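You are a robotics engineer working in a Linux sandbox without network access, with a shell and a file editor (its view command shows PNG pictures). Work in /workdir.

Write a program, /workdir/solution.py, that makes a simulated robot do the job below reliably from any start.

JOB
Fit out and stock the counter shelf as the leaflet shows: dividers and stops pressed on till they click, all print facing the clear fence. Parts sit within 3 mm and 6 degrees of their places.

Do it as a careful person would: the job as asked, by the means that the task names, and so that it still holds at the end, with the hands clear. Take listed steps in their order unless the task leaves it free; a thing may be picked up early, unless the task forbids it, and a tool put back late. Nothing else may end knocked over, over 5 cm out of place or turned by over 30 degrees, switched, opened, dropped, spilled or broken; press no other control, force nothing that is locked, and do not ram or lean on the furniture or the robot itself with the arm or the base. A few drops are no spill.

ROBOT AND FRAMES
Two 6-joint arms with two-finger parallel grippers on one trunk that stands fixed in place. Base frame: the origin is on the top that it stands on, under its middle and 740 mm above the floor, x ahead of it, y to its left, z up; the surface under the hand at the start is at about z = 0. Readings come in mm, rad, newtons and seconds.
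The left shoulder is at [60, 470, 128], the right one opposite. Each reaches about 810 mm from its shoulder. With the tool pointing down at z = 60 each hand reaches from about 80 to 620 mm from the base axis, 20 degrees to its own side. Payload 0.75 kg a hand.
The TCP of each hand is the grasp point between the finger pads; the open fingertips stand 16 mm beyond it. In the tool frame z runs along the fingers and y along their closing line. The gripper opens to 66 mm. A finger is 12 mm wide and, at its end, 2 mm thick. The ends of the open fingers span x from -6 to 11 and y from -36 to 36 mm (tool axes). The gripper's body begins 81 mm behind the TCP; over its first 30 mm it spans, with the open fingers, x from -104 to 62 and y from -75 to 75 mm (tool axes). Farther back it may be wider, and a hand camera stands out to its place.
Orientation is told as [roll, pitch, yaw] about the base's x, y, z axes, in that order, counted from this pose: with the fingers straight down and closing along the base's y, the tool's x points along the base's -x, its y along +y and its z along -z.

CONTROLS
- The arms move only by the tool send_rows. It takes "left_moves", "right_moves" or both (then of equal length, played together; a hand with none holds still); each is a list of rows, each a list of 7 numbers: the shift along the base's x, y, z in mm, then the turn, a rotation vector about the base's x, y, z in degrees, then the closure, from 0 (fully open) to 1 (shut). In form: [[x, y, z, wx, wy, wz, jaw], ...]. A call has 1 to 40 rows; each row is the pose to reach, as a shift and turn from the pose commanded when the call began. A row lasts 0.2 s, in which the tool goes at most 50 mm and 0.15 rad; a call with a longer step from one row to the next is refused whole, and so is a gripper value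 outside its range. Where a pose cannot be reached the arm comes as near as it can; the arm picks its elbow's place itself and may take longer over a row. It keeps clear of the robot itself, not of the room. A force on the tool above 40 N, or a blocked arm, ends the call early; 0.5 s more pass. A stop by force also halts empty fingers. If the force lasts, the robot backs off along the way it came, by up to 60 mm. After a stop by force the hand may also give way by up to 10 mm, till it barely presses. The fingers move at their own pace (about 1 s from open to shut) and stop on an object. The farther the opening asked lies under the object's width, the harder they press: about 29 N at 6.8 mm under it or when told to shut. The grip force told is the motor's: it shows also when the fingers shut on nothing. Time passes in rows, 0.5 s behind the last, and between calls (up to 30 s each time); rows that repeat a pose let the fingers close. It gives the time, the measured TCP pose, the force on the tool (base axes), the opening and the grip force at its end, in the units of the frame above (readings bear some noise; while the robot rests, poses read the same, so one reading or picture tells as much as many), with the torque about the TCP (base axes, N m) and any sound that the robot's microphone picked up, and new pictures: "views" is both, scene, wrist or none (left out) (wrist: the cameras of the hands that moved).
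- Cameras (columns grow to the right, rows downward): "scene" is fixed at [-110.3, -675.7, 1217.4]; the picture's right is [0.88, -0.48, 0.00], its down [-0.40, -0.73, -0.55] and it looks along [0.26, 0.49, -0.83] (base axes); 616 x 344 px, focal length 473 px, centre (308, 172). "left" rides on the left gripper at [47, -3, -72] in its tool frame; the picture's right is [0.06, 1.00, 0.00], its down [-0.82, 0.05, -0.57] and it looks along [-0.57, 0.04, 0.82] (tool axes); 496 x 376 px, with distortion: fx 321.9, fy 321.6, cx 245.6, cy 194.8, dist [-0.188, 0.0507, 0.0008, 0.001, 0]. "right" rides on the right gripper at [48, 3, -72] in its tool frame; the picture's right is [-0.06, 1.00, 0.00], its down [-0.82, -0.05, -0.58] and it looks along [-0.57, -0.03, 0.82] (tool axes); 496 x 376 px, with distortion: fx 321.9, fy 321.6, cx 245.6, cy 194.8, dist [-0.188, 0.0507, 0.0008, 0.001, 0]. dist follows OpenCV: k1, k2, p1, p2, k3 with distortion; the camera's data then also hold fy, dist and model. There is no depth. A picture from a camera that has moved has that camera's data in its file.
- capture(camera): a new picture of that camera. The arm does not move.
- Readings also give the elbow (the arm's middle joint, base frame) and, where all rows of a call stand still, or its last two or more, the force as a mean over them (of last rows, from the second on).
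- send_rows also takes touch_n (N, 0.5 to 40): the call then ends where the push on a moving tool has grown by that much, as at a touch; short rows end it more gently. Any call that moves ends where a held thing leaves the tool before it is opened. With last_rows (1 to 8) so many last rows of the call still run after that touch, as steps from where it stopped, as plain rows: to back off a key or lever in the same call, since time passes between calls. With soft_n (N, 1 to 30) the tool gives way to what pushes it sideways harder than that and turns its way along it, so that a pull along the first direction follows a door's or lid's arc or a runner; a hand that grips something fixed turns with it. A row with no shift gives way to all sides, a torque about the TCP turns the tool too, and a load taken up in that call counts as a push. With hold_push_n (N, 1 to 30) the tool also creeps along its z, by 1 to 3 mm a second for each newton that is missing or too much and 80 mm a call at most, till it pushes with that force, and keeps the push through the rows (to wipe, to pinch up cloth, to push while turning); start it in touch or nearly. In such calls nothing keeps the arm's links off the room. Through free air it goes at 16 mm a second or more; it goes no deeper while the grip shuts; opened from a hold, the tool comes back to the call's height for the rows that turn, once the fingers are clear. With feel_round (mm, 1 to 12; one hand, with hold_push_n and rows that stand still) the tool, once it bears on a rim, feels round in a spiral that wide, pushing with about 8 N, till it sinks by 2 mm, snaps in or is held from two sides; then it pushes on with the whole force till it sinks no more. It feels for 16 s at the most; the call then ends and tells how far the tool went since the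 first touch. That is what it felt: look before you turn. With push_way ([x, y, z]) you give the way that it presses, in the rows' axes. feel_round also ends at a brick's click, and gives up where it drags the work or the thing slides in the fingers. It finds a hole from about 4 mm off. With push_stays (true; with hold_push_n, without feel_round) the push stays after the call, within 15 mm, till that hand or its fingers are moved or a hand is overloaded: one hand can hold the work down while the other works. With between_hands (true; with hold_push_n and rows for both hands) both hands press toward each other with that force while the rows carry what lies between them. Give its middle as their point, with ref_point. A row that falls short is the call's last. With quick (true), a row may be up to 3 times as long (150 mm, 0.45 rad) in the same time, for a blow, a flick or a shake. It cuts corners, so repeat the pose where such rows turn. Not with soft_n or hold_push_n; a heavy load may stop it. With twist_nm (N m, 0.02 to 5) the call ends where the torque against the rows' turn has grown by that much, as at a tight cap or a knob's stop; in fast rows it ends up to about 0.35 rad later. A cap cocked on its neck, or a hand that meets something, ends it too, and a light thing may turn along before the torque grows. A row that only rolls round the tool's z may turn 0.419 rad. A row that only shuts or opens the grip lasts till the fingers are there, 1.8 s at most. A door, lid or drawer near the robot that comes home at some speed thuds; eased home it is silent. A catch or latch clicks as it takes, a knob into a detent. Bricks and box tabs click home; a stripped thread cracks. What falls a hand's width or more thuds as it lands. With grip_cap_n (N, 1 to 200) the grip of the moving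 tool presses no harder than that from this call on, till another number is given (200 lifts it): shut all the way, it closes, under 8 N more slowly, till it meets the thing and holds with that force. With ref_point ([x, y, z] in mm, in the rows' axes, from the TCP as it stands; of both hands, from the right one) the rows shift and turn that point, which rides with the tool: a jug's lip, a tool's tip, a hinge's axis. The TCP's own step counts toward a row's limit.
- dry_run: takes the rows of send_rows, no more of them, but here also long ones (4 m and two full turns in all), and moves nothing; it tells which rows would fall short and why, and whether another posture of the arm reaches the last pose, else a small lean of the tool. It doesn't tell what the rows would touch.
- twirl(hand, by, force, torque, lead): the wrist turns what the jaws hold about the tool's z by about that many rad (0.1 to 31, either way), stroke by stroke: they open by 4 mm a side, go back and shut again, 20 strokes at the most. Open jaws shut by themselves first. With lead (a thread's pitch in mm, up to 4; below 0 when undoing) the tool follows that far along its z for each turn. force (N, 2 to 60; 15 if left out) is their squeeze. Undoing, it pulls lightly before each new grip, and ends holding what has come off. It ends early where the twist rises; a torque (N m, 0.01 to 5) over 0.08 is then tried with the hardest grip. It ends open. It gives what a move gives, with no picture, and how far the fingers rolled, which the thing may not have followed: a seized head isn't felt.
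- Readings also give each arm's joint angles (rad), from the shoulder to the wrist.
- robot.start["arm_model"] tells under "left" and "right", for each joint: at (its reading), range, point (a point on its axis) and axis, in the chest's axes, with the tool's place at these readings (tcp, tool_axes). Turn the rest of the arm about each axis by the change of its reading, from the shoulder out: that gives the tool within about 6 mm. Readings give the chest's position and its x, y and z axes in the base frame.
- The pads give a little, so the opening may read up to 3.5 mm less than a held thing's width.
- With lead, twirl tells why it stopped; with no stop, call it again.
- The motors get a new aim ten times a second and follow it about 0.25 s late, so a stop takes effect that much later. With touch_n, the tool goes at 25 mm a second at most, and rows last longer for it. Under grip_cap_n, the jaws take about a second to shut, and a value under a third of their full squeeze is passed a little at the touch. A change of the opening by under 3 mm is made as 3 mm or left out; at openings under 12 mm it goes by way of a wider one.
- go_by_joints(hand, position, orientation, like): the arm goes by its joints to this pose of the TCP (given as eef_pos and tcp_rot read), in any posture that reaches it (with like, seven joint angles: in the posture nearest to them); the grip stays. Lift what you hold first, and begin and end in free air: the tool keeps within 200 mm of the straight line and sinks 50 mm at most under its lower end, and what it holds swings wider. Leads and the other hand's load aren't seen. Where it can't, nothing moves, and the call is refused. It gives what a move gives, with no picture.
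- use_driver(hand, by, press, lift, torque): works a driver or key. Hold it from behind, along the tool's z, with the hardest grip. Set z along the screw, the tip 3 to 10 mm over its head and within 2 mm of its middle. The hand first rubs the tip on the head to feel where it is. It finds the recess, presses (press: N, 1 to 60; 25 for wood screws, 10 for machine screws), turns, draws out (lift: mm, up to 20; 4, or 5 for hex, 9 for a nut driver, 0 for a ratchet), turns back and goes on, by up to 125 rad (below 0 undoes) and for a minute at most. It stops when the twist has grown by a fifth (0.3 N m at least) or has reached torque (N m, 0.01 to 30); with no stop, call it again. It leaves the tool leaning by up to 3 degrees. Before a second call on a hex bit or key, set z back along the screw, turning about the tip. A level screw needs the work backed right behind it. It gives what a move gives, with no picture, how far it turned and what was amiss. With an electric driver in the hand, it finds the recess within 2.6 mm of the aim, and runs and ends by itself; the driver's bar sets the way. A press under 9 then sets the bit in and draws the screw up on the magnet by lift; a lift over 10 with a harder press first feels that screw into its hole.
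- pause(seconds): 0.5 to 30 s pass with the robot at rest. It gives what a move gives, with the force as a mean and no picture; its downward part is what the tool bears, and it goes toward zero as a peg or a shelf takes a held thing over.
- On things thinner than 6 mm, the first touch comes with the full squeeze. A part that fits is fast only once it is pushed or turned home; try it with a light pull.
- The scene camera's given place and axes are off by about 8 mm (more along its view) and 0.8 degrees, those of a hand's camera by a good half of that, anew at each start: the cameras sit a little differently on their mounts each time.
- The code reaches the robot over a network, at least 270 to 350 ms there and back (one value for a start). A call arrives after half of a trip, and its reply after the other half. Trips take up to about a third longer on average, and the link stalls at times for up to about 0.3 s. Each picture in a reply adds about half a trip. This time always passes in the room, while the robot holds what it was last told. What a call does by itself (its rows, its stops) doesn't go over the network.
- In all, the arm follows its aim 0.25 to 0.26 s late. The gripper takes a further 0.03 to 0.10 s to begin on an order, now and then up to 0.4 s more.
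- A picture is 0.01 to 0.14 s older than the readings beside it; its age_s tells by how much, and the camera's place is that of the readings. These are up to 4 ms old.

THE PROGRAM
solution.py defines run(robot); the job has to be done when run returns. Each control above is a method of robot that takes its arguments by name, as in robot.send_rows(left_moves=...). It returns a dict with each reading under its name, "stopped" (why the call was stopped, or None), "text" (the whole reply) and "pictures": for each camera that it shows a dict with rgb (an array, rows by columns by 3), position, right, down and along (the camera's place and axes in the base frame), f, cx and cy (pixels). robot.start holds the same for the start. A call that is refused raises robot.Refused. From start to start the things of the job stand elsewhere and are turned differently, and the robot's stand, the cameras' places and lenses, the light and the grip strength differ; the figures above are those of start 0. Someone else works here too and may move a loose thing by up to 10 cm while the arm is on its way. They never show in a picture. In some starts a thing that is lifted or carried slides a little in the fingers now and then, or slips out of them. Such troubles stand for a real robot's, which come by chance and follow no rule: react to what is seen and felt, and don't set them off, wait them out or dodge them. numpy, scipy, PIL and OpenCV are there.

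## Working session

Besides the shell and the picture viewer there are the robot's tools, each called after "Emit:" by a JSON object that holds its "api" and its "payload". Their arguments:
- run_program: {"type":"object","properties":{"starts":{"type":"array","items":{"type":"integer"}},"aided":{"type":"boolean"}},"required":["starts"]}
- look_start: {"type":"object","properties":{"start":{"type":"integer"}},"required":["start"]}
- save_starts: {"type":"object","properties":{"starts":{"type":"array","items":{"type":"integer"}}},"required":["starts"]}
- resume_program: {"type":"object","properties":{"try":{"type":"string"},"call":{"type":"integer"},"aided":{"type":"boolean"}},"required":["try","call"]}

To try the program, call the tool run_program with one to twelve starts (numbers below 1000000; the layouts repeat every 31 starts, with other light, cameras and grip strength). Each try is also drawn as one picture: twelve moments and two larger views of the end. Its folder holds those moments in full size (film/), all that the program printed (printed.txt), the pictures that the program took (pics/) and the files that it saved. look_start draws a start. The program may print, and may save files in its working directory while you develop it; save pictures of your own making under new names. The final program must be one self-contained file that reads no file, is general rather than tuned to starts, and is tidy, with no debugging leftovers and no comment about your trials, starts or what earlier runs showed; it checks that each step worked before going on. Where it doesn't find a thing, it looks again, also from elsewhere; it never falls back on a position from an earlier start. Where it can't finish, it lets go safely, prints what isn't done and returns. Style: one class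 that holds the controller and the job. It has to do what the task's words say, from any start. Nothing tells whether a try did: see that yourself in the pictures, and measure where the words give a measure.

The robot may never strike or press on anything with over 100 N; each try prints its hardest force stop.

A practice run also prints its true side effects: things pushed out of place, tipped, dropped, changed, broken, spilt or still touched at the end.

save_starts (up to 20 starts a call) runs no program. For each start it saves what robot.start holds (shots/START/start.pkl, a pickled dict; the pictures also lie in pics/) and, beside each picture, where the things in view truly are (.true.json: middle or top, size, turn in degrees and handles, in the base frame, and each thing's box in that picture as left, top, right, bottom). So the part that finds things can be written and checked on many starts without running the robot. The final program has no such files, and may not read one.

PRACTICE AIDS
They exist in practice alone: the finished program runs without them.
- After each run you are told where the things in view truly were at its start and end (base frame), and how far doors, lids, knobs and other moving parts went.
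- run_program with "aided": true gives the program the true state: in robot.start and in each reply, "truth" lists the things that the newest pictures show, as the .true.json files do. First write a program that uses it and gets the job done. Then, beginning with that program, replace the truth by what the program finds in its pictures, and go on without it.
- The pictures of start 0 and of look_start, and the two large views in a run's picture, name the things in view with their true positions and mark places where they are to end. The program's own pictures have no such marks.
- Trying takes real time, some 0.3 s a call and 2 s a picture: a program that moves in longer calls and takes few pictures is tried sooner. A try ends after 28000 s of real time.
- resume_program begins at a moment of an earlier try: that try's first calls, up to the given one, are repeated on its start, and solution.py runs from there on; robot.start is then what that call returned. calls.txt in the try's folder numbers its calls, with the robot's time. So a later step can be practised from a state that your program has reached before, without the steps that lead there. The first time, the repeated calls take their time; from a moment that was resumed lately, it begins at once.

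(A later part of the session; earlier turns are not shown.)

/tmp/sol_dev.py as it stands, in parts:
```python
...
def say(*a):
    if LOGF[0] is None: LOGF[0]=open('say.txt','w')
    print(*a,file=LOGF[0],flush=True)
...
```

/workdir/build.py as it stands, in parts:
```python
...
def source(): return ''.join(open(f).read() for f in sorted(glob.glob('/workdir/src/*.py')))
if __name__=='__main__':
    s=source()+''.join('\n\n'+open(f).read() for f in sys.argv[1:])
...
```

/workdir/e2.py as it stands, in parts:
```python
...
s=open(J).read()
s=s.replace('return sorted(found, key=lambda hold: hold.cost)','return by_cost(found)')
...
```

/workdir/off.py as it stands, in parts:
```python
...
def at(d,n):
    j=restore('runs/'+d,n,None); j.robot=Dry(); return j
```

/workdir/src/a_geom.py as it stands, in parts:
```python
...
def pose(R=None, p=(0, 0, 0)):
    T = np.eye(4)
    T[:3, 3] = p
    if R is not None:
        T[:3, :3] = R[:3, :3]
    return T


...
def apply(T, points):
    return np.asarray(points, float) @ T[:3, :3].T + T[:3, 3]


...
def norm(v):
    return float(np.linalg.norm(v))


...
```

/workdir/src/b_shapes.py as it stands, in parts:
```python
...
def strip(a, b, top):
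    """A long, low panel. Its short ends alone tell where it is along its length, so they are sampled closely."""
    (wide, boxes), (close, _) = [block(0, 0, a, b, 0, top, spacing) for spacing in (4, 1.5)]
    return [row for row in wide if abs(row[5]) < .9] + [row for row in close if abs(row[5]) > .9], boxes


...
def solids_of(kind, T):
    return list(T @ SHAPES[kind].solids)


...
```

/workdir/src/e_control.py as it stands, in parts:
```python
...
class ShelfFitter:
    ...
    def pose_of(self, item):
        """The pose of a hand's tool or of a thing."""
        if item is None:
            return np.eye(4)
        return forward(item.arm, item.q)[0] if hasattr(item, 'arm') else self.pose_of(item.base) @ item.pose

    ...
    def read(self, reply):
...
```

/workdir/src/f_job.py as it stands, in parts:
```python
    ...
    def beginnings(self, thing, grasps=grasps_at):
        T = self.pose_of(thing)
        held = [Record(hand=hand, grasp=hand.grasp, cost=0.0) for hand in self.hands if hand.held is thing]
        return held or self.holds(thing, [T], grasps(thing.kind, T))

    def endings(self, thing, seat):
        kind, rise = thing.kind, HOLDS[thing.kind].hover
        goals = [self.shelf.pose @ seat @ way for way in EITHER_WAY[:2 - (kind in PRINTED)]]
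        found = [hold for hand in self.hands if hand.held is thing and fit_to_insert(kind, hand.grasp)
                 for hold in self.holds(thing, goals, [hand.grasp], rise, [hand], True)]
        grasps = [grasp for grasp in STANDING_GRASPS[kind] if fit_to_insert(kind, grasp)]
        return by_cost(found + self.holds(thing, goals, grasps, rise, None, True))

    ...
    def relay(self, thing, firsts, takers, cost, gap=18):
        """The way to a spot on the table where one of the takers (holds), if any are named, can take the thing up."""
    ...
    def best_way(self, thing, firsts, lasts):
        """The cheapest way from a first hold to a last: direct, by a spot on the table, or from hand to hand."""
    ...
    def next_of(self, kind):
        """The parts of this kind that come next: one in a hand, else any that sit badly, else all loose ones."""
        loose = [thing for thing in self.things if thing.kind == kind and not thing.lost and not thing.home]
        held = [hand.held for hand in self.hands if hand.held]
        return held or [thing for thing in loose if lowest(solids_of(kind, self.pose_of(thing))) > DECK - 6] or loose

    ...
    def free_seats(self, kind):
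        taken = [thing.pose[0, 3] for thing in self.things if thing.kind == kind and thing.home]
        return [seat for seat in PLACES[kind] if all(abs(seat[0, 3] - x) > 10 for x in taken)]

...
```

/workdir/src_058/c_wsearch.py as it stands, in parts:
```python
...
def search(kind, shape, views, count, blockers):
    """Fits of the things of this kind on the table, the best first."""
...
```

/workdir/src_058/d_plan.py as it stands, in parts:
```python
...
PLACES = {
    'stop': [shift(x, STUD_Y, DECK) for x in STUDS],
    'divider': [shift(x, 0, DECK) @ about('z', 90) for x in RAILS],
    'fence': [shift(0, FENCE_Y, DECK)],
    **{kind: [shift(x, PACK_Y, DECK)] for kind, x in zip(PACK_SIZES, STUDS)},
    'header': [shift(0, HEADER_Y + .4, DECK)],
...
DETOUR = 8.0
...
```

```bash
cd /workdir && cat q10.py off.py; cat src/c_wsearch.py | sed -n 1,140p
```

```text
from off import *
for a in sys.argv[1:]:
    d,st,kind=a.split(':'); j=at(d,int(st)); th=j.next_of(kind)[0]; t=time.time()
    G=loose_grasps(kind,j.pose_of(th)); F=j.beginnings(th,loose_grasps); print(len(G),len(F),time.time()-t,[(f.hand.name,f.grasp.tips.round(),round(f.grasp.width),round(f.cost,1)) for f in F[:6]])
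    w=j.plan(kind); print(fmt(w),w.first.grasp.tips,w.first.grasp.width,(j.pose_of(th)@w.first.grasp.pose)[:3,2],time.time()-t)
exec(open('data.py').read())
exec(open('dev/log.py').read()); RESUME=ONLY=None; exec(open('dev/main.py').read())
def calls(d): return pickle.load(open(f'runs/{d}/log.pkl','rb'))
def view_of(j,C,n,base=0):
    """the view with picture number n; j's readings are set to that moment"""
    k=base
    for name,kw,r in C[1:]:
        if name=='send_rows': j.read(r)
        if name=='capture':
            k+=1
            if k==n:
                j.robot=Replay(None); j.robot.next=r; v=ShelfFitter.capture(j,j.hands[kw['camera']=='right']); v.n=n; v.truth=true_things(r); return v
def crop(v,items,centre,r=45,s=6):
    im=cv2.resize(v.rgb[...,::-1],None,fx=s,fy=s,interpolation=cv2.INTER_CUBIC)
    for sh,T,bl in items:
        for p in project(v,apply(T,sh.points[visible_samples(v,sh,T,bl)]))[0]: cv2.circle(im,tuple(np.round((p+.5)*s-.5).astype(int).tolist()),1,(0,255,255),-1)
    c=project(v,np.array(centre,float))[0]; x,y=np.clip(c-r,0,(496-2*r,376-2*r)).astype(int)
    return im[y*s:(y+2*r)*s,x*s:(x+2*r)*s]
class Dry:
    Refused=KeyError
    def dry_run(s,**k): return {'text':'ok'}
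def at(d,n):
    j=restore('runs/'+d,n,None); j.robot=Dry(); return j


# ---------------------------------------------------------------- colours and plans
# A tint is (red over green, blue over green, lightness), each as a logarithm and relative to the table.

COLOURS = {
    'shelf': ((-.25, .065, -2.2), (.0, .25, .15)),
    'holder': ((.09, -.42, -.9), (.3, -.07, .2)),
    'stop': ((.32, -2.5, -1.4), (1.0, -.2, .3)),
    'green': ((-1.5, -1.3, -1.1), (-.25, -.2, .3)),
    'blue': ((-.9, .28, -1.5), (-.05, 1.2, .3)),
    'red': ((.42, -.06, -1.6), (2.2, .45, .3)),
    'fence': ((-.3, -.09, -1.0), (-.045, .05, .45)),
    'band': ((-.15, -3.0, -1.4), (.15, -.7, .2)),
    'table': ((-.03, -.035, -.5), (.03, .02, .25)),
    'paper': ((-.02, .0, .06), (.08, .09, .9)),
}
WORK_AREA = (-70, -720), (720, 620)


def log_tints(rgb):
    red, green, blue = np.moveaxis(np.log(rgb.astype(np.float32) + 8), -1, 0)
    return np.stack([red - green, blue - green, (red + green + blue) / 3], -1)


def table_tint(views):
    """The commonest tint of the table's top in these views."""
    cells = plan_cells((100, -500), (500, 500), 0, 15).reshape(-1, 3)
    tints = np.vstack([log_tints(sample(cv2.blur(view.rgb, (5, 5)), project(view, cells)[0]))[in_sight(view, cells)]
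                       for view in views])
    tint = np.median(tints, 0)
    for width in (2, 1, 1):
        tint = np.median(tints[(np.abs(tints - tint) < width * np.array([.025, .025, .3])).all(1)], 0)
    return tint


@remembered
def tints(view):
    return log_tints(cv2.GaussianBlur(view.rgb.astype(np.float32), (0, 0), .9)) - view.hand.table


def coloured(view, colour, pixels=None):
    """One where the picture, or each of these pixels of it, has the colour, else zero."""
    (low, high), found = COLOURS[colour], tints(view) if pixels is None else sample(tints(view), pixels)
    return ((found > low) & (found < high)).all(-1).astype(np.float32)


def bright_lines(view):
    """How far each pixel stands out as part of a thin, pale line."""
    light = cv2.GaussianBlur(log_tints(view.rgb)[..., 2], (0, 0), .7)
    ridge = cv2.morphologyEx(light, cv2.MORPH_TOPHAT, cv2.getStructuringElement(cv2.MORPH_ELLIPSE, (9, 9)))
    pale = (np.abs(tints(view)[..., :2] - (0, .03)) < .06).all(2) & (tints(view)[..., 2] > -.1)
    return cv2.dilate(np.clip(ridge / .12, 0, 1) * pale, np.ones((2, 2))).astype(np.float32)


def plan_cells(low, high, z, size):
    x, y = np.meshgrid(np.arange(low[0], high[0], size), np.arange(low[1], high[1], size))
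    return np.stack([x, y, np.full_like(x, z)], -1).astype(float)


def plan_of(views, images, cells):
    """The mean of the images over a level grid of cells, and by how much the views see each cell."""
    total, seen = np.zeros((2, *cells.shape[:2]), np.float32)
    for view, image in zip(views, images):
        distance = np.linalg.norm(cells - view.pose[:3, 3], axis=2)
        weight = in_sight(view, cells) * np.minimum(1, (450 / distance) ** 4)
        total += weight * sample(image, project(view, cells)[0])
        seen += weight
    return total / (seen + 1e-6), seen


def best_places(plan, cells, template, angles, count):
    """The poses, with their scores, at which a template of rectangles (x0, y0, x1, y1, weight) fits best."""
    size = cells[0, 1, 0] - cells[0, 0, 0]
    reach = int(1.42 * np.abs(np.array(template)[:, :4]).max() / size) + 1
    x, y = np.meshgrid(*[np.arange(-reach, reach + 1) * size] * 2)
    scores, apart = [], np.maximum(1.9 * np.array(template[0][2:4]), 14)
    for angle in np.radians(angles):
        u, v = x * np.cos(angle) + y * np.sin(angle), y * np.cos(angle) - x * np.sin(angle)
        kernel = np.zeros_like(u)
        for x0, y0, x1, y1, weight in template:
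            inside = (np.clip(np.minimum(u - x0, x1 - u) / size + .5, 0, 1)
                      * np.clip(np.minimum(v - y0, y1 - v) / size + .5, 0, 1))
            kernel += weight * inside / inside.sum()
        scores.append(cv2.filter2D(plan, -1, kernel, borderType=cv2.BORDER_CONSTANT))
    best, which, places = np.max(scores, 0), np.argmax(scores, 0), []
    for _ in range(count):
        k = np.unravel_index(best.argmax(), best.shape)
        places.append((float(best[k]), on_table(*cells[k][:2], angles[which[k]])))
        best[(np.abs(apply(inverse(places[-1][1]), cells)[..., :2]) < apart).all(2)] = -1
    return places


def outlined(a, b, rim):
    """A template for a rectangle with half sides a and b that stands out from a rim round it."""
    share = a * b / ((a + rim) * (b + rim) - a * b)
    return [(-a, -b, a, b, 1 + share), (-a - rim, -b - rim, a + rim, b + rim, -1 - share)]


def search_plan(colour, height, cell, template, step, least, poses):
    return Record(colour=colour, height=height, cell=cell, template=template, angles=np.arange(0, 180, step),
                  least=least, poses=poses)


EITHER_WAY = [np.eye(4), about('z', 180)]
SEARCHES = {
    'shelf': search_plan('shelf', DECK, 6, outlined(148, 78, 25), 5, .08, EITHER_WAY),
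    'holder': search_plan('holder', 12, 4, outlined(145, 37, 15), 3, .25, EITHER_WAY),
    'divider': search_plan(None, 55, 2, [(-46, -1.5, 46, 1.5, 1.5), (-62, -7, 62, 7, -1.5)], 2, .2, [np.eye(4)]),
    'stop': search_plan('stop', 8, 3, outlined(17, 20, 8), 15, .3,
                        [about('z', degrees) @ lying('stop') for degrees in range(0, 360, 30)]),
    **{kind: search_plan(kind, c, 3, outlined(a / 2, b / 2, 10), 6, .25,
                         [about('z', degrees) for degrees in (0, 90, 45, -45)])
       for kind, (a, b, c) in PACK_SIZES.items()},
}
RESTING = (8, 8, 1.5, .01, .01, .15)


def likely_places(kind, views, count):
    """Poses on the table where the views' colours suggest a thing of this kind."""
    spec = SEARCHES[kind]
    cells = plan_cells(*WORK_AREA, spec.height, spec.cell)
    plan, seen = plan_of(views, [coloured(v, spec.colour) if spec.colour else bright_lines(v) for v in views], cells)
    places = best_places(plan * (seen > .03), cells, spec.template, spec.angles, count)
    return [(score, place) for score, place in places if score > spec.least]


def view_worth(view, shape, T, blockers):
    """How much of the shape the view shows, and from how near."""
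    return len(visible_samples(view, shape, T, blockers)) / norm(view.pose[:3, 3] - T[:3, 3])


def apart(view, others):
    """How far the view lies from the nearest of the others, up to a distance that makes it a new one."""
    return min([norm(view.pose[:3, 3] - other.pose[:3, 3]) for other in others if other] + [200])


def best_views(views, shape, T, blockers, count):
    worth = [view_worth(view, shape, T, blockers) for view in views]
    return [views[k] for k in np.argsort(worth)[::-1][:count] if worth[k] > .3 * max(worth)]
```

```bash
cd /workdir && for s in 197 198 199 201 204; do echo "### $s"; grep -E "^==|DROP|TROUBLE|^plan|^hunt" runs/061_start$s/say.txt | cut -c1-170 | tail -32 | head -14; ls runs/061_start$s | grep state | tr '\n' ' '; echo; done; ls runs/061_start199 | grep -v -E "^(v|m)[0-9]" | head -50
```

```text
### 197
== divider #450
  TROUBLE a divider was not found
== divider #546
  TROUBLE a divider was not found
== divider #555
plan(divider) -> way(8.0 leftg(x0 c0.0) > rightg(x0 c0.0) meet)
== fence #614
plan(fence) -> way(10.7 rightg(x85 c5.3) > rightg(x85 c5.3))
   DROP fence row 8 of 10 None 0.0 [([373.0, 6.0, 2.0], -87.0, 90)]
  TROUBLE the right hand has not got through
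== fence #641
  TROUBLE there is no way to bring the fence to its place
== fence #655
  TROUBLE there is no way to bring the fence to its place
state105.pkl state141.pkl state190.pkl state241.pkl state283.pkl state338.pkl state354.pkl state388.pkl state418.pkl state450.pkl state546.pkl state555.pkl state614.pkl state641.pkl state655.pkl state669.pkl state683.pkl state697.pkl state711.pkl state725.pkl state739.pkl state753.pkl state767.pkl state781.pkl 
### 198
plan(stop) -> way(10.1 leftg(x-24 c0.7) spot[192 -26   0])
== stop #130
plan(stop) -> way(12.8 leftg(x0 c0.0) > rightg(x0 c4.0) meet)
   DROP stop row 6 of 14 None 0.0 [([515.0, 44.0, 6.0], 107.0, 101), ([370.0, 227.0, 6.0], -43.0, 101), ([485.0, 143.0, 6.0], 45.0, 101)]
  TROUBLE the left hand has not got through
== stop #164
plan(stop) -> way(13.8 leftg(x0 c1.0) > rightg(x0 c4.0) meet)
== stop #212
  TROUBLE there is no way to bring the stop to its place
== stop #234
  TROUBLE there is no way to bring the stop to its place
== stop #242
  TROUBLE there is no way to bring the stop to its place
== stop #250
state106.pkl state130.pkl state164.pkl state212.pkl state234.pkl state242.pkl state250.pkl state258.pkl state267.pkl state280.pkl state292.pkl state302.pkl state312.pkl state324.pkl state336.pkl 
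### 199
   DROP divider row 8 of 13 None 0.0 [([120.0, 37.0, 46.0], 157.0, 0), ([278.0, 92.0, 26.0], 67.0, 98), ([211.0, 278.0, 28.0], -92.0, 0), ([366.0, -65.0, 46.0], 157.0, 0)
  TROUBLE the left hand has not got through
== divider #426
plan(divider) -> way(8.0 leftg(x0 c0.0) > rightg(x0 c0.0) meet)
== divider #467
plan(divider) -> way(0.0 leftg(x0 c0.0) > leftg(x0 c0.0))
== fence #501
plan(fence) -> way(10.7 rightg(x85 c5.3) > rightg(x85 c5.3))
   DROP fence row 3 of 14 None 0.0 [([425.0, -132.0, 2.0], -92.0, 90)]
  TROUBLE the right hand has not got through
== fence #528
  TROUBLE there is no way to bring the fence to its place
== fence #538
  TROUBLE there is no way to bring the fence to its place
state108.pkl state142.pkl state225.pkl state264.pkl state303.pkl state364.pkl state399.pkl state426.pkl state467.pkl state501.pkl state528.pkl state538.pkl state548.pkl state561.pkl state573.pkl state585.pkl state597.pkl state609.pkl state621.pkl state633.pkl state645.pkl 
### 201
== stop #108
plan(stop) -> way(10.8 leftg(x0 c0.0) > rightg(x0 c2.8) meet)
   DROP stop row 13 of 40 thud 0.0 [([99.0, -37.0, 6.0], -30.0, 101), ([380.0, 131.0, 6.0], 180.0, 101), ([311.0, 298.0, 6.0], 83.0, 101)]
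  TROUBLE the left hand has not got through
== stop #178
plan(stop) -> way(10.8 leftg(x0 c0.0) > rightg(x0 c2.8) meet)
== stop #229
plan(stop) -> way(12.7 leftg(x0 c3.8) > rightg(x0 c0.1) meet)
== stop #283
  TROUBLE there is no way to bring the stop to its place
== stop #293
  TROUBLE there is no way to bring the stop to its place
== stop #302
  TROUBLE there is no way to bring the stop to its place
state108.pkl state178.pkl state229.pkl state283.pkl state293.pkl state302.pkl state311.pkl state320.pkl state329.pkl state338.pkl state347.pkl state356.pkl state365.pkl state374.pkl state383.pkl 
### 204
== blue #695
plan(blue) -> way(0.0 rightg(x0 c0.0) > rightg(x0 c0.0))
   DROP blue row 2 of 16 None 0.0 [([144.0, -214.0, 45.0], -178.0, 0)]
  TROUBLE the right hand has not got through
== blue #733
plan(blue) -> way(0.2 rightg(x0 c0.1) > rightg(x0 c0.1))
== red #787
plan(red) -> way(0.0 rightg(x0 c0.0) > rightg(x0 c0.0))
   DROP red row 6 of 7 None 0.0 [([228.0, -86.0, 81.0], -90.0, 44)]
  TROUBLE the right hand has not got through
== green #845
  TROUBLE there is no way to bring the green to its place
== green #861
  TROUBLE there is no way to bring the green to its place
state1092.pkl state1100.pkl state1110.pkl state1116.pkl state1211.pkl state1217.pkl state153.pkl state190.pkl state260.pkl state306.pkl state350.pkl state465.pkl state489.pkl state520.pkl state549.pkl state578.pkl state601.pkl state665.pkl state695.pkl state733.pkl state787.pkl state845.pkl state861.pkl state966.pkl state980.pkl state997.pkl 
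calls.txt
film
film.png
hunt114.pkl
hunt119.pkl
hunt124.pkl
hunt129.pkl
hunt134.pkl
hunt139.pkl
hunt144.pkl
hunt149.pkl
hunt154.pkl
hunt159.pkl
hunt164.pkl
hunt169.pkl
hunt52.pkl
hunt94.pkl
log.pkl
pics
printed.txt
say.txt
solution.py
state108.pkl
state142.pkl
state225.pkl
state264.pkl
state303.pkl
state364.pkl
state399.pkl
state426.pkl
state467.pkl
state501.pkl
state528.pkl
state538.pkl
state548.pkl
state561.pkl
state573.pkl
state585.pkl
state597.pkl
state609.pkl
state621.pkl
state633.pkl
state645.pkl
views.pkl
```

```bash
cd /workdir && cat src/a_geom.py | sed -n 1,240p | grep -E "^def |^[A-Z_]+ =|^    \"\"\"" ; grep -E "^def |^[A-Z_]+ =|^    \"\"\"" src/d_paths.py; python3 build.py >/dev/null; cat data.py | head -20; cat > top.py <<'E'
from off import *
def top(j,marks=(),s=.62,extra=()):
    im=np.full((int(760*s),int(1000*s),3),255,np.uint8)
    def px(p): return np.int32(np.c_[(500-p[:,1])*s,(680-p[:,0])*s]*8)
    def box(b,c,f=1):
        P=apply(b,list(itertools.product((-1,1),repeat=3))); h=cv2.convexHull(px(P)); cv2.polylines(im,[h],True,c,f,cv2.LINE_AA,3)
    for b in j.fixtures: box(b,(190,190,190))
    col=dict(shelf=(120,80,40),holder=(40,120,180),stop=(0,140,255),divider=(90,90,90),fence=(200,200,0),header=(200,0,200),green=(0,170,0),blue=(255,0,0),red=(0,0,255))
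    for t in j.things:
        for b in solids_of(t.kind,j.pose_of(t)): box(b,col[t.kind],2 if t.lost else 1)
    for b in extra: box(b,(0,0,0))
    return im
if __name__=='__main__':
    ims=[]
    for a in sys.argv[1:]:
        d,st=a.split(':'); j=at(d,int(st)); im=top(j); cv2.putText(im,a,(5,15),0,.5,(0,0,0)); ims.append(im)
    while len(ims)%2: ims.append(ims[0]*0+255)
    cv2.imwrite('top.png',np.vstack([np.hstack(ims[k:k+2]) for k in range(0,len(ims),2)]))
E
python3 top.py 061_start197:641 061_start199:528 061_start198:250 061_start201:283 061_start204:845
```

```text
HANDS = ('left', 'right')
SIDE = {'left': 1.0, 'right': -1.0}
def turn(vector):
def turn_vector(R):
def pose(R=None, p=(0, 0, 0)):
def shift(x=0.0, y=0.0, z=0.0):
def about(axis, degrees):
def on_table(x, y, degrees):
def inverse(T):
def rigid(T):
def apply(T, points):
def from_twist(d):
def difference(A, B):
    """Shift and turn, in the base's axes, that lead from pose B to pose A."""
def moved(T, d):
def heading(T):
def norm(v):
def unit(v):
def require(condition, trouble):
JOINTS = [0, 1, 3, 4, 5, 6]
DOWN = about('y', 180)
DEAD_BAND = np.array([.004, .0105, .0045, .0015, .001, .0045])
STIFFNESS = np.array([90, 320, 280, 45, 98, 40.0])
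TRIM = np.array([.015, .008, .012, .03, .03, .03])
POSE_WEIGHTS = np.array([1, 1, 1, 200, 200, 200.0])
FULL_OPENING = 66.0
TIP = np.array([3.7, 0.0, 15.4])
WIDEST_SWING = 1.333
TIGHT_FOLD = 2.4
def pose_gap(A, B):
    """How far apart two poses are, with their turn counted as the way of a point at a hand's length."""
def make_arm(model, chest):
def forward(arm, q):
    """The tool's pose, its Jacobian and a point on each joint's axis."""
def jacobian_at(arm, q, point):
    """The Jacobian of a point that is given in the tool's frame."""
def solve_joints(arm, T, q):
    """Joint angles near q that bring the tool to T, or None."""
def natural_joints(arm, T):
    """The elbow-up posture with an untwisted forearm that brings the tool to T, or None."""
def solid(T, low, high):
def box_parts(solids):
    """Middles, axes and half sizes."""
def clearance(these, those, enough=60.0):
    """The least gap between two sets of solids, by separating axes; negative where they overlap."""
def lowest(solids):
def hidden(eye, points, solids, grow=0.0):
    """Which points the solids hide from the eye."""
def finger_section(z, opening):
    """Span in x, and inner and outer y, of a finger at the tool's z."""
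GRIPPER_BODY = np.array([solid(np.eye(4), low, high) for low, high in (
def finger_solids(opening):
def gripper_solids(opening):
TRUNK = [solid(np.eye(4), (-250, -36, 0), (24, 36, 800)),
UNSEEN_TABLE = [solid(np.eye(4), (-100, -900, 0), (900, 900, 150)), solid(np.eye(4), (480, -900, 0), (900, 900, 265))]
SIGHT = 20.0
FLOOR = 88.0
def tool_pose(position, yaw, pitch=0.0):
def looking_pose(hand, target, distance, azimuth, elevation):
    """The tool's pose that shows the target in the free part of the hand's picture."""
def spaced(arm, waypoints, pace):
    """Joint angles along the waypoints, about pace mm apart."""
def rows_to(arm, start, aims, jaw):
    """The rows that lead from one set of joint angles to each of the others."""
def nearest_joints(arm, T, q, slack):
    """Joint angles near q that bring the tool to T or, at the end of its reach, within the slack of it; else None."""
def straight_line(arm, q, goal):
    """Joint angles that lead the tool straight to the goal, or None."""
def hand_solids(hand):
    """The gripper and what it holds, in the tool's frame."""
def link_solid(a, b, radius):
def arm_solids(arm, q, opening):
def arm_room(arm, carried, q, solids):
    """The tool's pose, and how far the forearm and what it carries are from the solids and from the table."""
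def raised(arm, q, height, pull):
    """The posture with the wrist that much higher and nearer its shoulder, or None."""
def grow_route(arm, outs, ins, free):
    """Lengthens the ways out of the start and out of the goal by random steps till two of them join; or None."""
def find_route(arm, carried, start, goal, solids, floor, margin=30.0):
    """Waypoints in joint angles from start to goal that keep the margin and the floor, as far as the two ends allow."""
def corrected_arm(hand, errors):
    """The arm up to the true fingers, given the errors of its six joints and of its camera's mount."""
ERROR_SPREAD = np.array([.03, .015, .015, .05, .05, .05, 4, 4, 6, .006, .006, .006])
SIGHTING_SPREAD = np.array([.6, .6, .6, .002, .002, .002])
def make_sighting(view, fit):
    """The shelf as the camera sees it, and the weights for a misfit, taken in the shelf's frame."""
def fit_errors(hands, sightings, shelf):
    """The errors of each arm and the shelf's pose that explain the sightings, and each one's misfit."""
import pickle,glob,os,numpy as np,build,time,sys
from mont import mont
exec(build.source())
np.set_printoptions(precision=1,suppress=True,linewidth=200)
KIND={'counter shelf':'shelf','front fence':'fence','header board':'header','dish bar pack':'green','freshener pack':'blue','rose soap pack':'red','lane divider':'divider','back stop':'stop','panel holder':'holder','counter shelf leaflet':'leaflet','offer sign leaflet':'leaflet'}
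def true_things(r):
    t=r.get('truth') or []
    return t if isinstance(t,list) else t['things']
def true_pose(t):
    k=KIND.get(t['name']); c=t['centre']
    if k=='stop': return shift(*c)@about('z',t['yaw'])@about('x',t['tilt'])@shift(z=-21)
    return shift(c[0],c[1],t['foot_top_z'][0])@about('z',t['yaw']+(90 if k=='divider' else 0))
def layout(C):
    out=[]
    for n,k,r in C:
        for t in true_things(r):
            if not any(o['name']==t['name'] and norm(np.array(o['centre'])-t['centre'])<5 for o in out): out.append(t)
    return out
class Replay:
    def __init__(s,start): s.start=start; s.next=None
```

View /workdir/top.png

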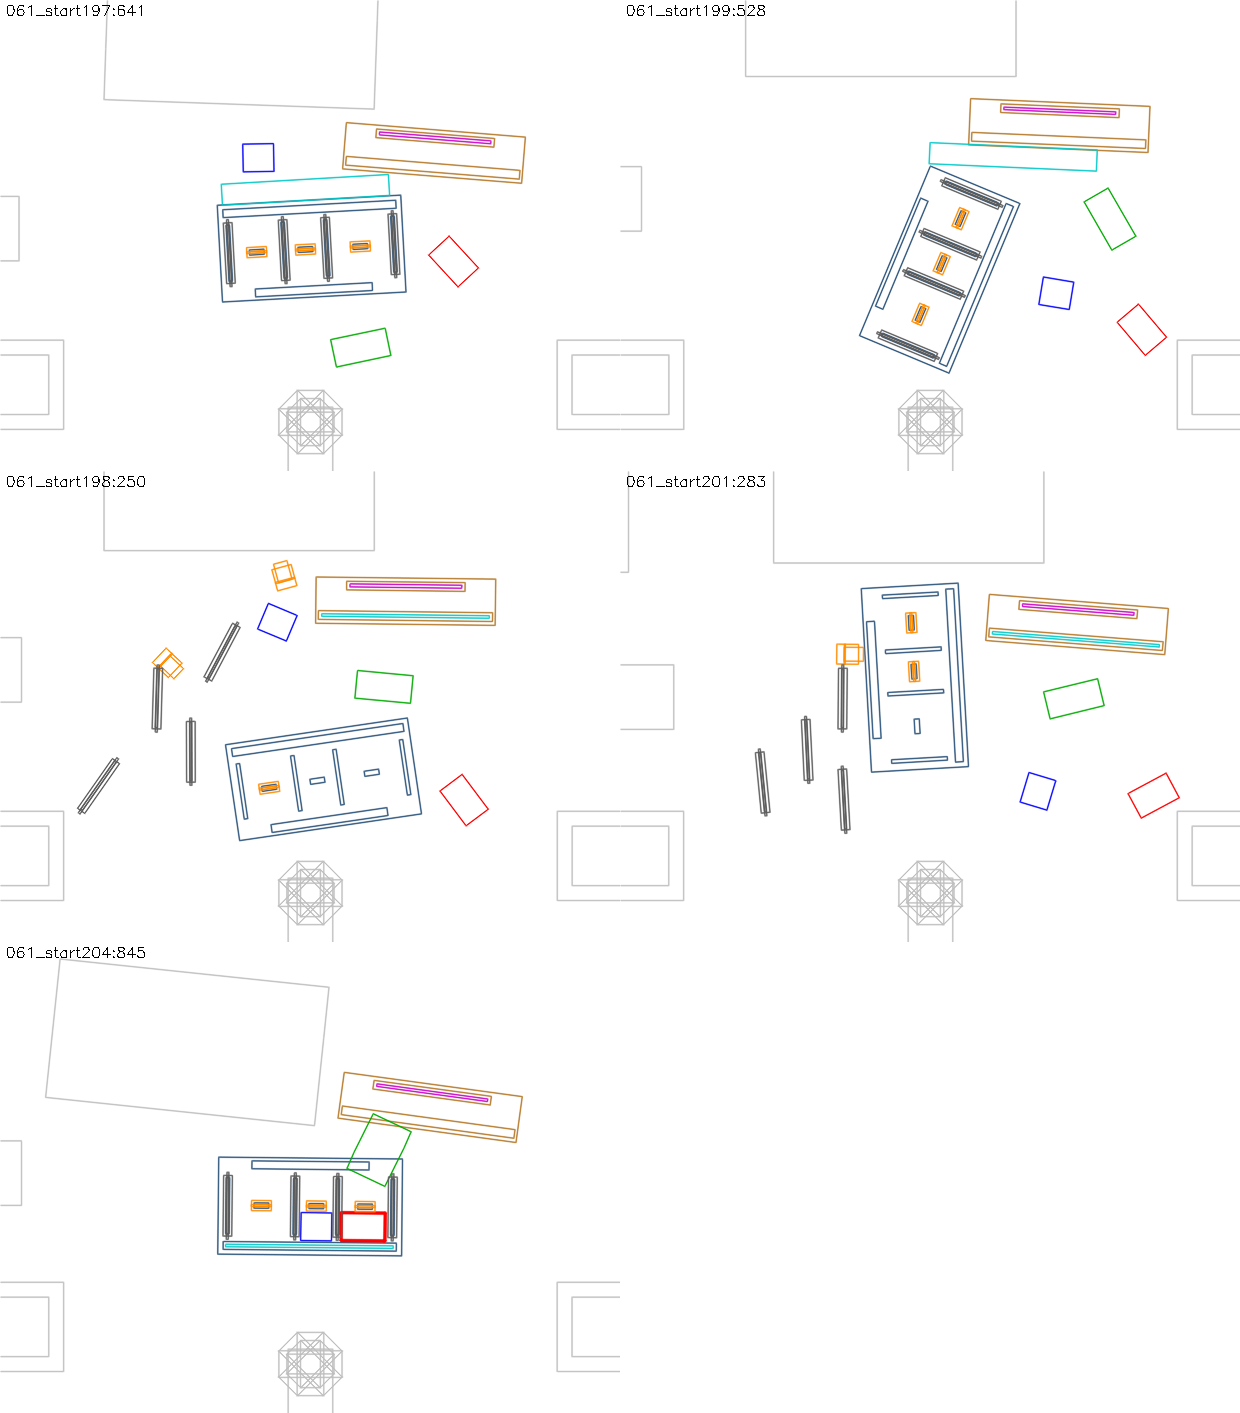

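```bash
cd /workdir && python3 - <<'E'
import glob,re,collections
n=0; ev=[]
for d in sorted(glob.glob('runs/0[3-6]*')):
    try: s=open(d+'/say.txt').read()
    except: continue
    if 'DROP' in s or 'test drop' in s: continue
    full='== stop' in s and ('== header' in s or 'Not done' in open(d+'/printed.txt').read())
    n+=full
    L=s.split('\n')
    for i,l in enumerate(L):
        if 'left the' in l or 'was not lifted' in l or ('send' in l and 'False' in l and ('slip' in l or 'left' in l.split('False')[1] or 'drop' in l)):
            if 'TROUBLE' in l and ev and ev[-1][0]==d and i-ev[-1][1]<4: continue
            kind=next((x.split()[1] for x in L[i::-1] if x.startswith('== ')),'?')
            h=next((x for x in L[i:i+25] if x.strip().startswith('hunt')),'')
            m=re.search(r'\[\(\[([^\]]*)\], (\d+)',h)
            ev.append((d,i,kind,l.strip()[:60],(m.group(1).replace('.0',''),m.group(2)) if m else None,'Not done' in open(d+'/printed.txt').read()))
print(n,len(ev))
for e in ev: print(e[0][5:],e[2],e[4],'FAIL' if e[5] else '', e[3][:50])
E
```

```text
136 44
031_start2 green None  send right False stopped in row 16 (right hand): t
035_start11 red None  send right False stopped in row 6 (right hand): th
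035_start12 stop None FAIL send left False stopped in row 6 (left hand): the 
035_start6 divider None  send left False stopped in row 7 (left hand): the 
035_start6 red None  send right False stopped in row 7 (right hand): th
035_start8 fence None FAIL send right False stopped in row 7 (right hand): th
041_start14 red ('264, -229, 39', '0')  send right False stopped in row 6 (right hand): th
041_start15 blue ('166, -178, 47', '0')  send right False stopped in row 6 (right hand): th
041_start16 fence None FAIL send left False stopped in row 4 (left hand): the 
044_start22 green ('350, -246, 36', '0')  send right False stopped in row 6 (right hand): th
044_start28 divider ('242, 209, 30', '0')  send left False stopped in row 7 (left hand): the 
045_start51 stop None FAIL send right False stopped in row 2 (right hand): th
046_start82 divider None  send left False stopped in row 7 (left hand): the 
046_start94 stop ('283, -91, 43', '13')  send right False stopped in row 18 (right hand): t
046_start94 stop None  send left False stopped in row 5 (left hand): the 
046_start94 divider ('343, 182, 29', '0')  send left False stopped in row 5 (left hand): the 
046_start94 fence ('424, -83, 19', '0')  send right False stopped in row 6 (right hand): th
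046_start94 fence ('425, -83, 22', '0')  send right False stopped in row 6 (right hand): th
048_start116 fence ('387, -142, 34', '4') FAIL send left False stopped in row 6 (left hand): the 
048_start98 fence ('181, -123, 37', '24') FAIL send left False stopped in row 4 (left hand): the 
048_start98 fence ('181, -123, 37', '24') FAIL TROUBLE the fence has left the fingers
051_start118 divider ('347, 138, 30', '0')  send left False stopped in row 5 (left hand): the 
051_start123 fence ('405, -103, 19', '1')  send right False stopped in row 7 (right hand): th
051_start125 stop None  send left False stopped in row 3 (left hand): the 
053_start125 blue ('314, -235, 48', '0')  send right False stopped in row 5 (right hand): th
053_start125 red ('313, -234, 45', '0')  send right False stopped in row 6 (right hand): th
053_start130 fence ('386, -43, 12', '0')  send right False stopped in row 14 (right hand): t
053_start133 blue ('238, -338, 27', '90')  send right False stopped in row 11 (right hand): t
053_start134 stop ('483, 284, 7', '101')  send left False stopped in row 7 (left hand): the 
053_start134 divider ('277, 263, 30', '0')  send left False stopped in row 5 (left hand): the 
053_start135 fence ('536, -392, 2', '90')  send right False stopped in row 6 (right hand): th
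054_start140 red ('178, -311, 39', '0')  send right False stopped in row 5 (right hand): th
055_start152 fence ('461, -223, 39', '26')  send right False stopped in row 7 (right hand): th
055_start156 divider ('325, 183, 6', '96') FAIL send left False stopped in row 8 (left hand): the 
055_start156 divider ('285, -48, 48', '48') FAIL send left False stopped in row 11 (left hand): the
055_start158 stop ('180, 112, 40', '76') FAIL send left False stopped in row 5 (left hand): the 
056_start156 divider ('309, 325, 29', '0') FAIL send left False stopped in row 5 (left hand): the 
057_start158 stop ('235, -77, 42', '0') FAIL send right False stopped in row 5 (right hand): th
058_start164 divider ('211, 248, 30', '0')  send left False stopped in row 6 (left hand): the 
060_start185 blue ('238, -262, 46', '0')  send right False stopped in row 6 (right hand): th
060_start185 red ('226, -283, 40', '0')  send right False stopped in row 7 (right hand): th
060_start190 stop ('280, -13, 41', '1')  send right False stopped in row 19 (right hand): t
060_start190 green ('348, -312, 35', '0')  send right False stopped in row 6 (right hand): th
060_start190 blue ('103, -250, 46', '0')  send right False stopped in row 11 (right hand): t
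```

```bash
cd /workdir && cat > q11.py <<'E'
from off import *
for a in sys.argv[1:]:
    d,st,kind=a.split(':'); j=at(d,int(st)); things=j.next_of(kind)
    lasts=min([l for seat in j.free_seats(kind) if (l:=j.endings(things[0],seat))],key=lambda l:(l[0].cost>DETOUR,len(l)))
    for th in things:
        T=j.pose_of(th); print(a,T[:3,3],'firsts',len(j.beginnings(th)),'skew',len(j.beginnings(th,skewed_grasps)),'loose',len(j.beginnings(th,loose_grasps)),'last',lasts[0].cost)
        for b in j.things:
            if b is not th and b.kind in PLACES and b.base is None and not b.lost and norm(b.pose[:2,3]-T[:2,3])<240:
                b.lost=True; F=j.beginnings(th); c=j.best_way(th,F,lasts).cost; b.lost=False
                B=j.beginnings(b); print('   without',b.kind,b.pose[:2,3],len(F),round(c,1),'its holds',len(B),[j.relay(b,B,[],0,g).cost for g in (75,40)] if c<99 else '')
E
python3 q11.py 061_start198:250:stop 061_start201:283:stop 061_start199:528:fence 061_start197:641:fence; sed -n '/^def finger_section/,/^TRUNK/p' src/a_geom.py
```

```text
061_start198:250:stop [493.2  37.9  12.2] firsts 0 skew 0 loose 0 last 0.4767696361210771
   without green [ 332.4 -118.3] 0 inf its holds 242 
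   without blue [436.6  53. ] 87 9.9 its holds 110 [inf, np.float64(0.0)]
   without stop [382.4 242.7] 0 inf its holds 0 
   without divider [388.6 142.5] 0 inf its holds 48 
061_start198:250:stop [382.4 242.7   9.9] firsts 0 skew 478 loose 0 last 0.4767696361210771
   without blue [436.6  53. ] 0 inf its holds 110 
   without stop [493.2  37.9] 0 inf its holds 0 
   without divider [172.6 341.7] 0 inf its holds 23 
   without divider [227.8 192.9] 0 inf its holds 89 
   without divider [313.6 246.9] 277 8.5 its holds 112 [inf, np.float64(0.0)]
   without divider [388.6 142.5] 0 inf its holds 48 
061_start201:283:stop [385.4 149.6   9.3] firsts 0 skew 115 loose 0 last 0.0
   without divider [178.3 270.6] 0 inf its holds 57 
   without divider [150.8 139.4] 0 inf its holds 48 
   without divider [230.8 198.8] 0 inf its holds 91 
   without divider [313.7 141.6] 200 8.0 its holds 104 [inf, np.float64(0.0)]
061_start199:528:fence [ 444.6 -134.3    2.6] firsts 0 skew 0 loose 0 last 0.0
   without green [ 327.3 -289.7] 0 inf its holds 66 
061_start197:641:fence [391.4   9.1   3.6] firsts 0 skew 0 loose 0 last 0.0
   without blue [426.1  84. ] 0 inf its holds 110 
def finger_section(z, opening):
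    """Span in x, and inner and outer y, of a finger at the tool's z."""
    back = min(TIP[2] - z, 68)
    return -2 - .42 * back, 9.2 + .28 * back, opening / 2 + .05 * back, opening / 2 + 2 + .42 * back


GRIPPER_BODY = np.array([solid(np.eye(4), low, high) for low, high in (
    ((-30, -75, -99), (20, 75, -74)), ((-42, -60, -102), (28, 60, -92)), ((18, -13, -94), (63, 13, -66)),
    ((-118, -28, -138), (14, 28, -96)), ((-43, -43, -228), (43, 43, -135)))])


def finger_solids(opening):
    solids, levels = [], (TIP[2], 11, 5, -2, -12, -24, -38, -74)
    for z1, z0 in zip(levels, levels[1:]):
        x0, x1, _, outer = finger_section(z0, opening)
        inner = finger_section(z1, opening)[2]
        solids += [solid(np.eye(4), (x0, y0, z0), (x1, y1, z1)) for y0, y1 in ((inner, outer), (-outer, -inner))]
    return np.array(solids)


def gripper_solids(opening):
    return np.concatenate([GRIPPER_BODY, finger_solids(opening)])
```

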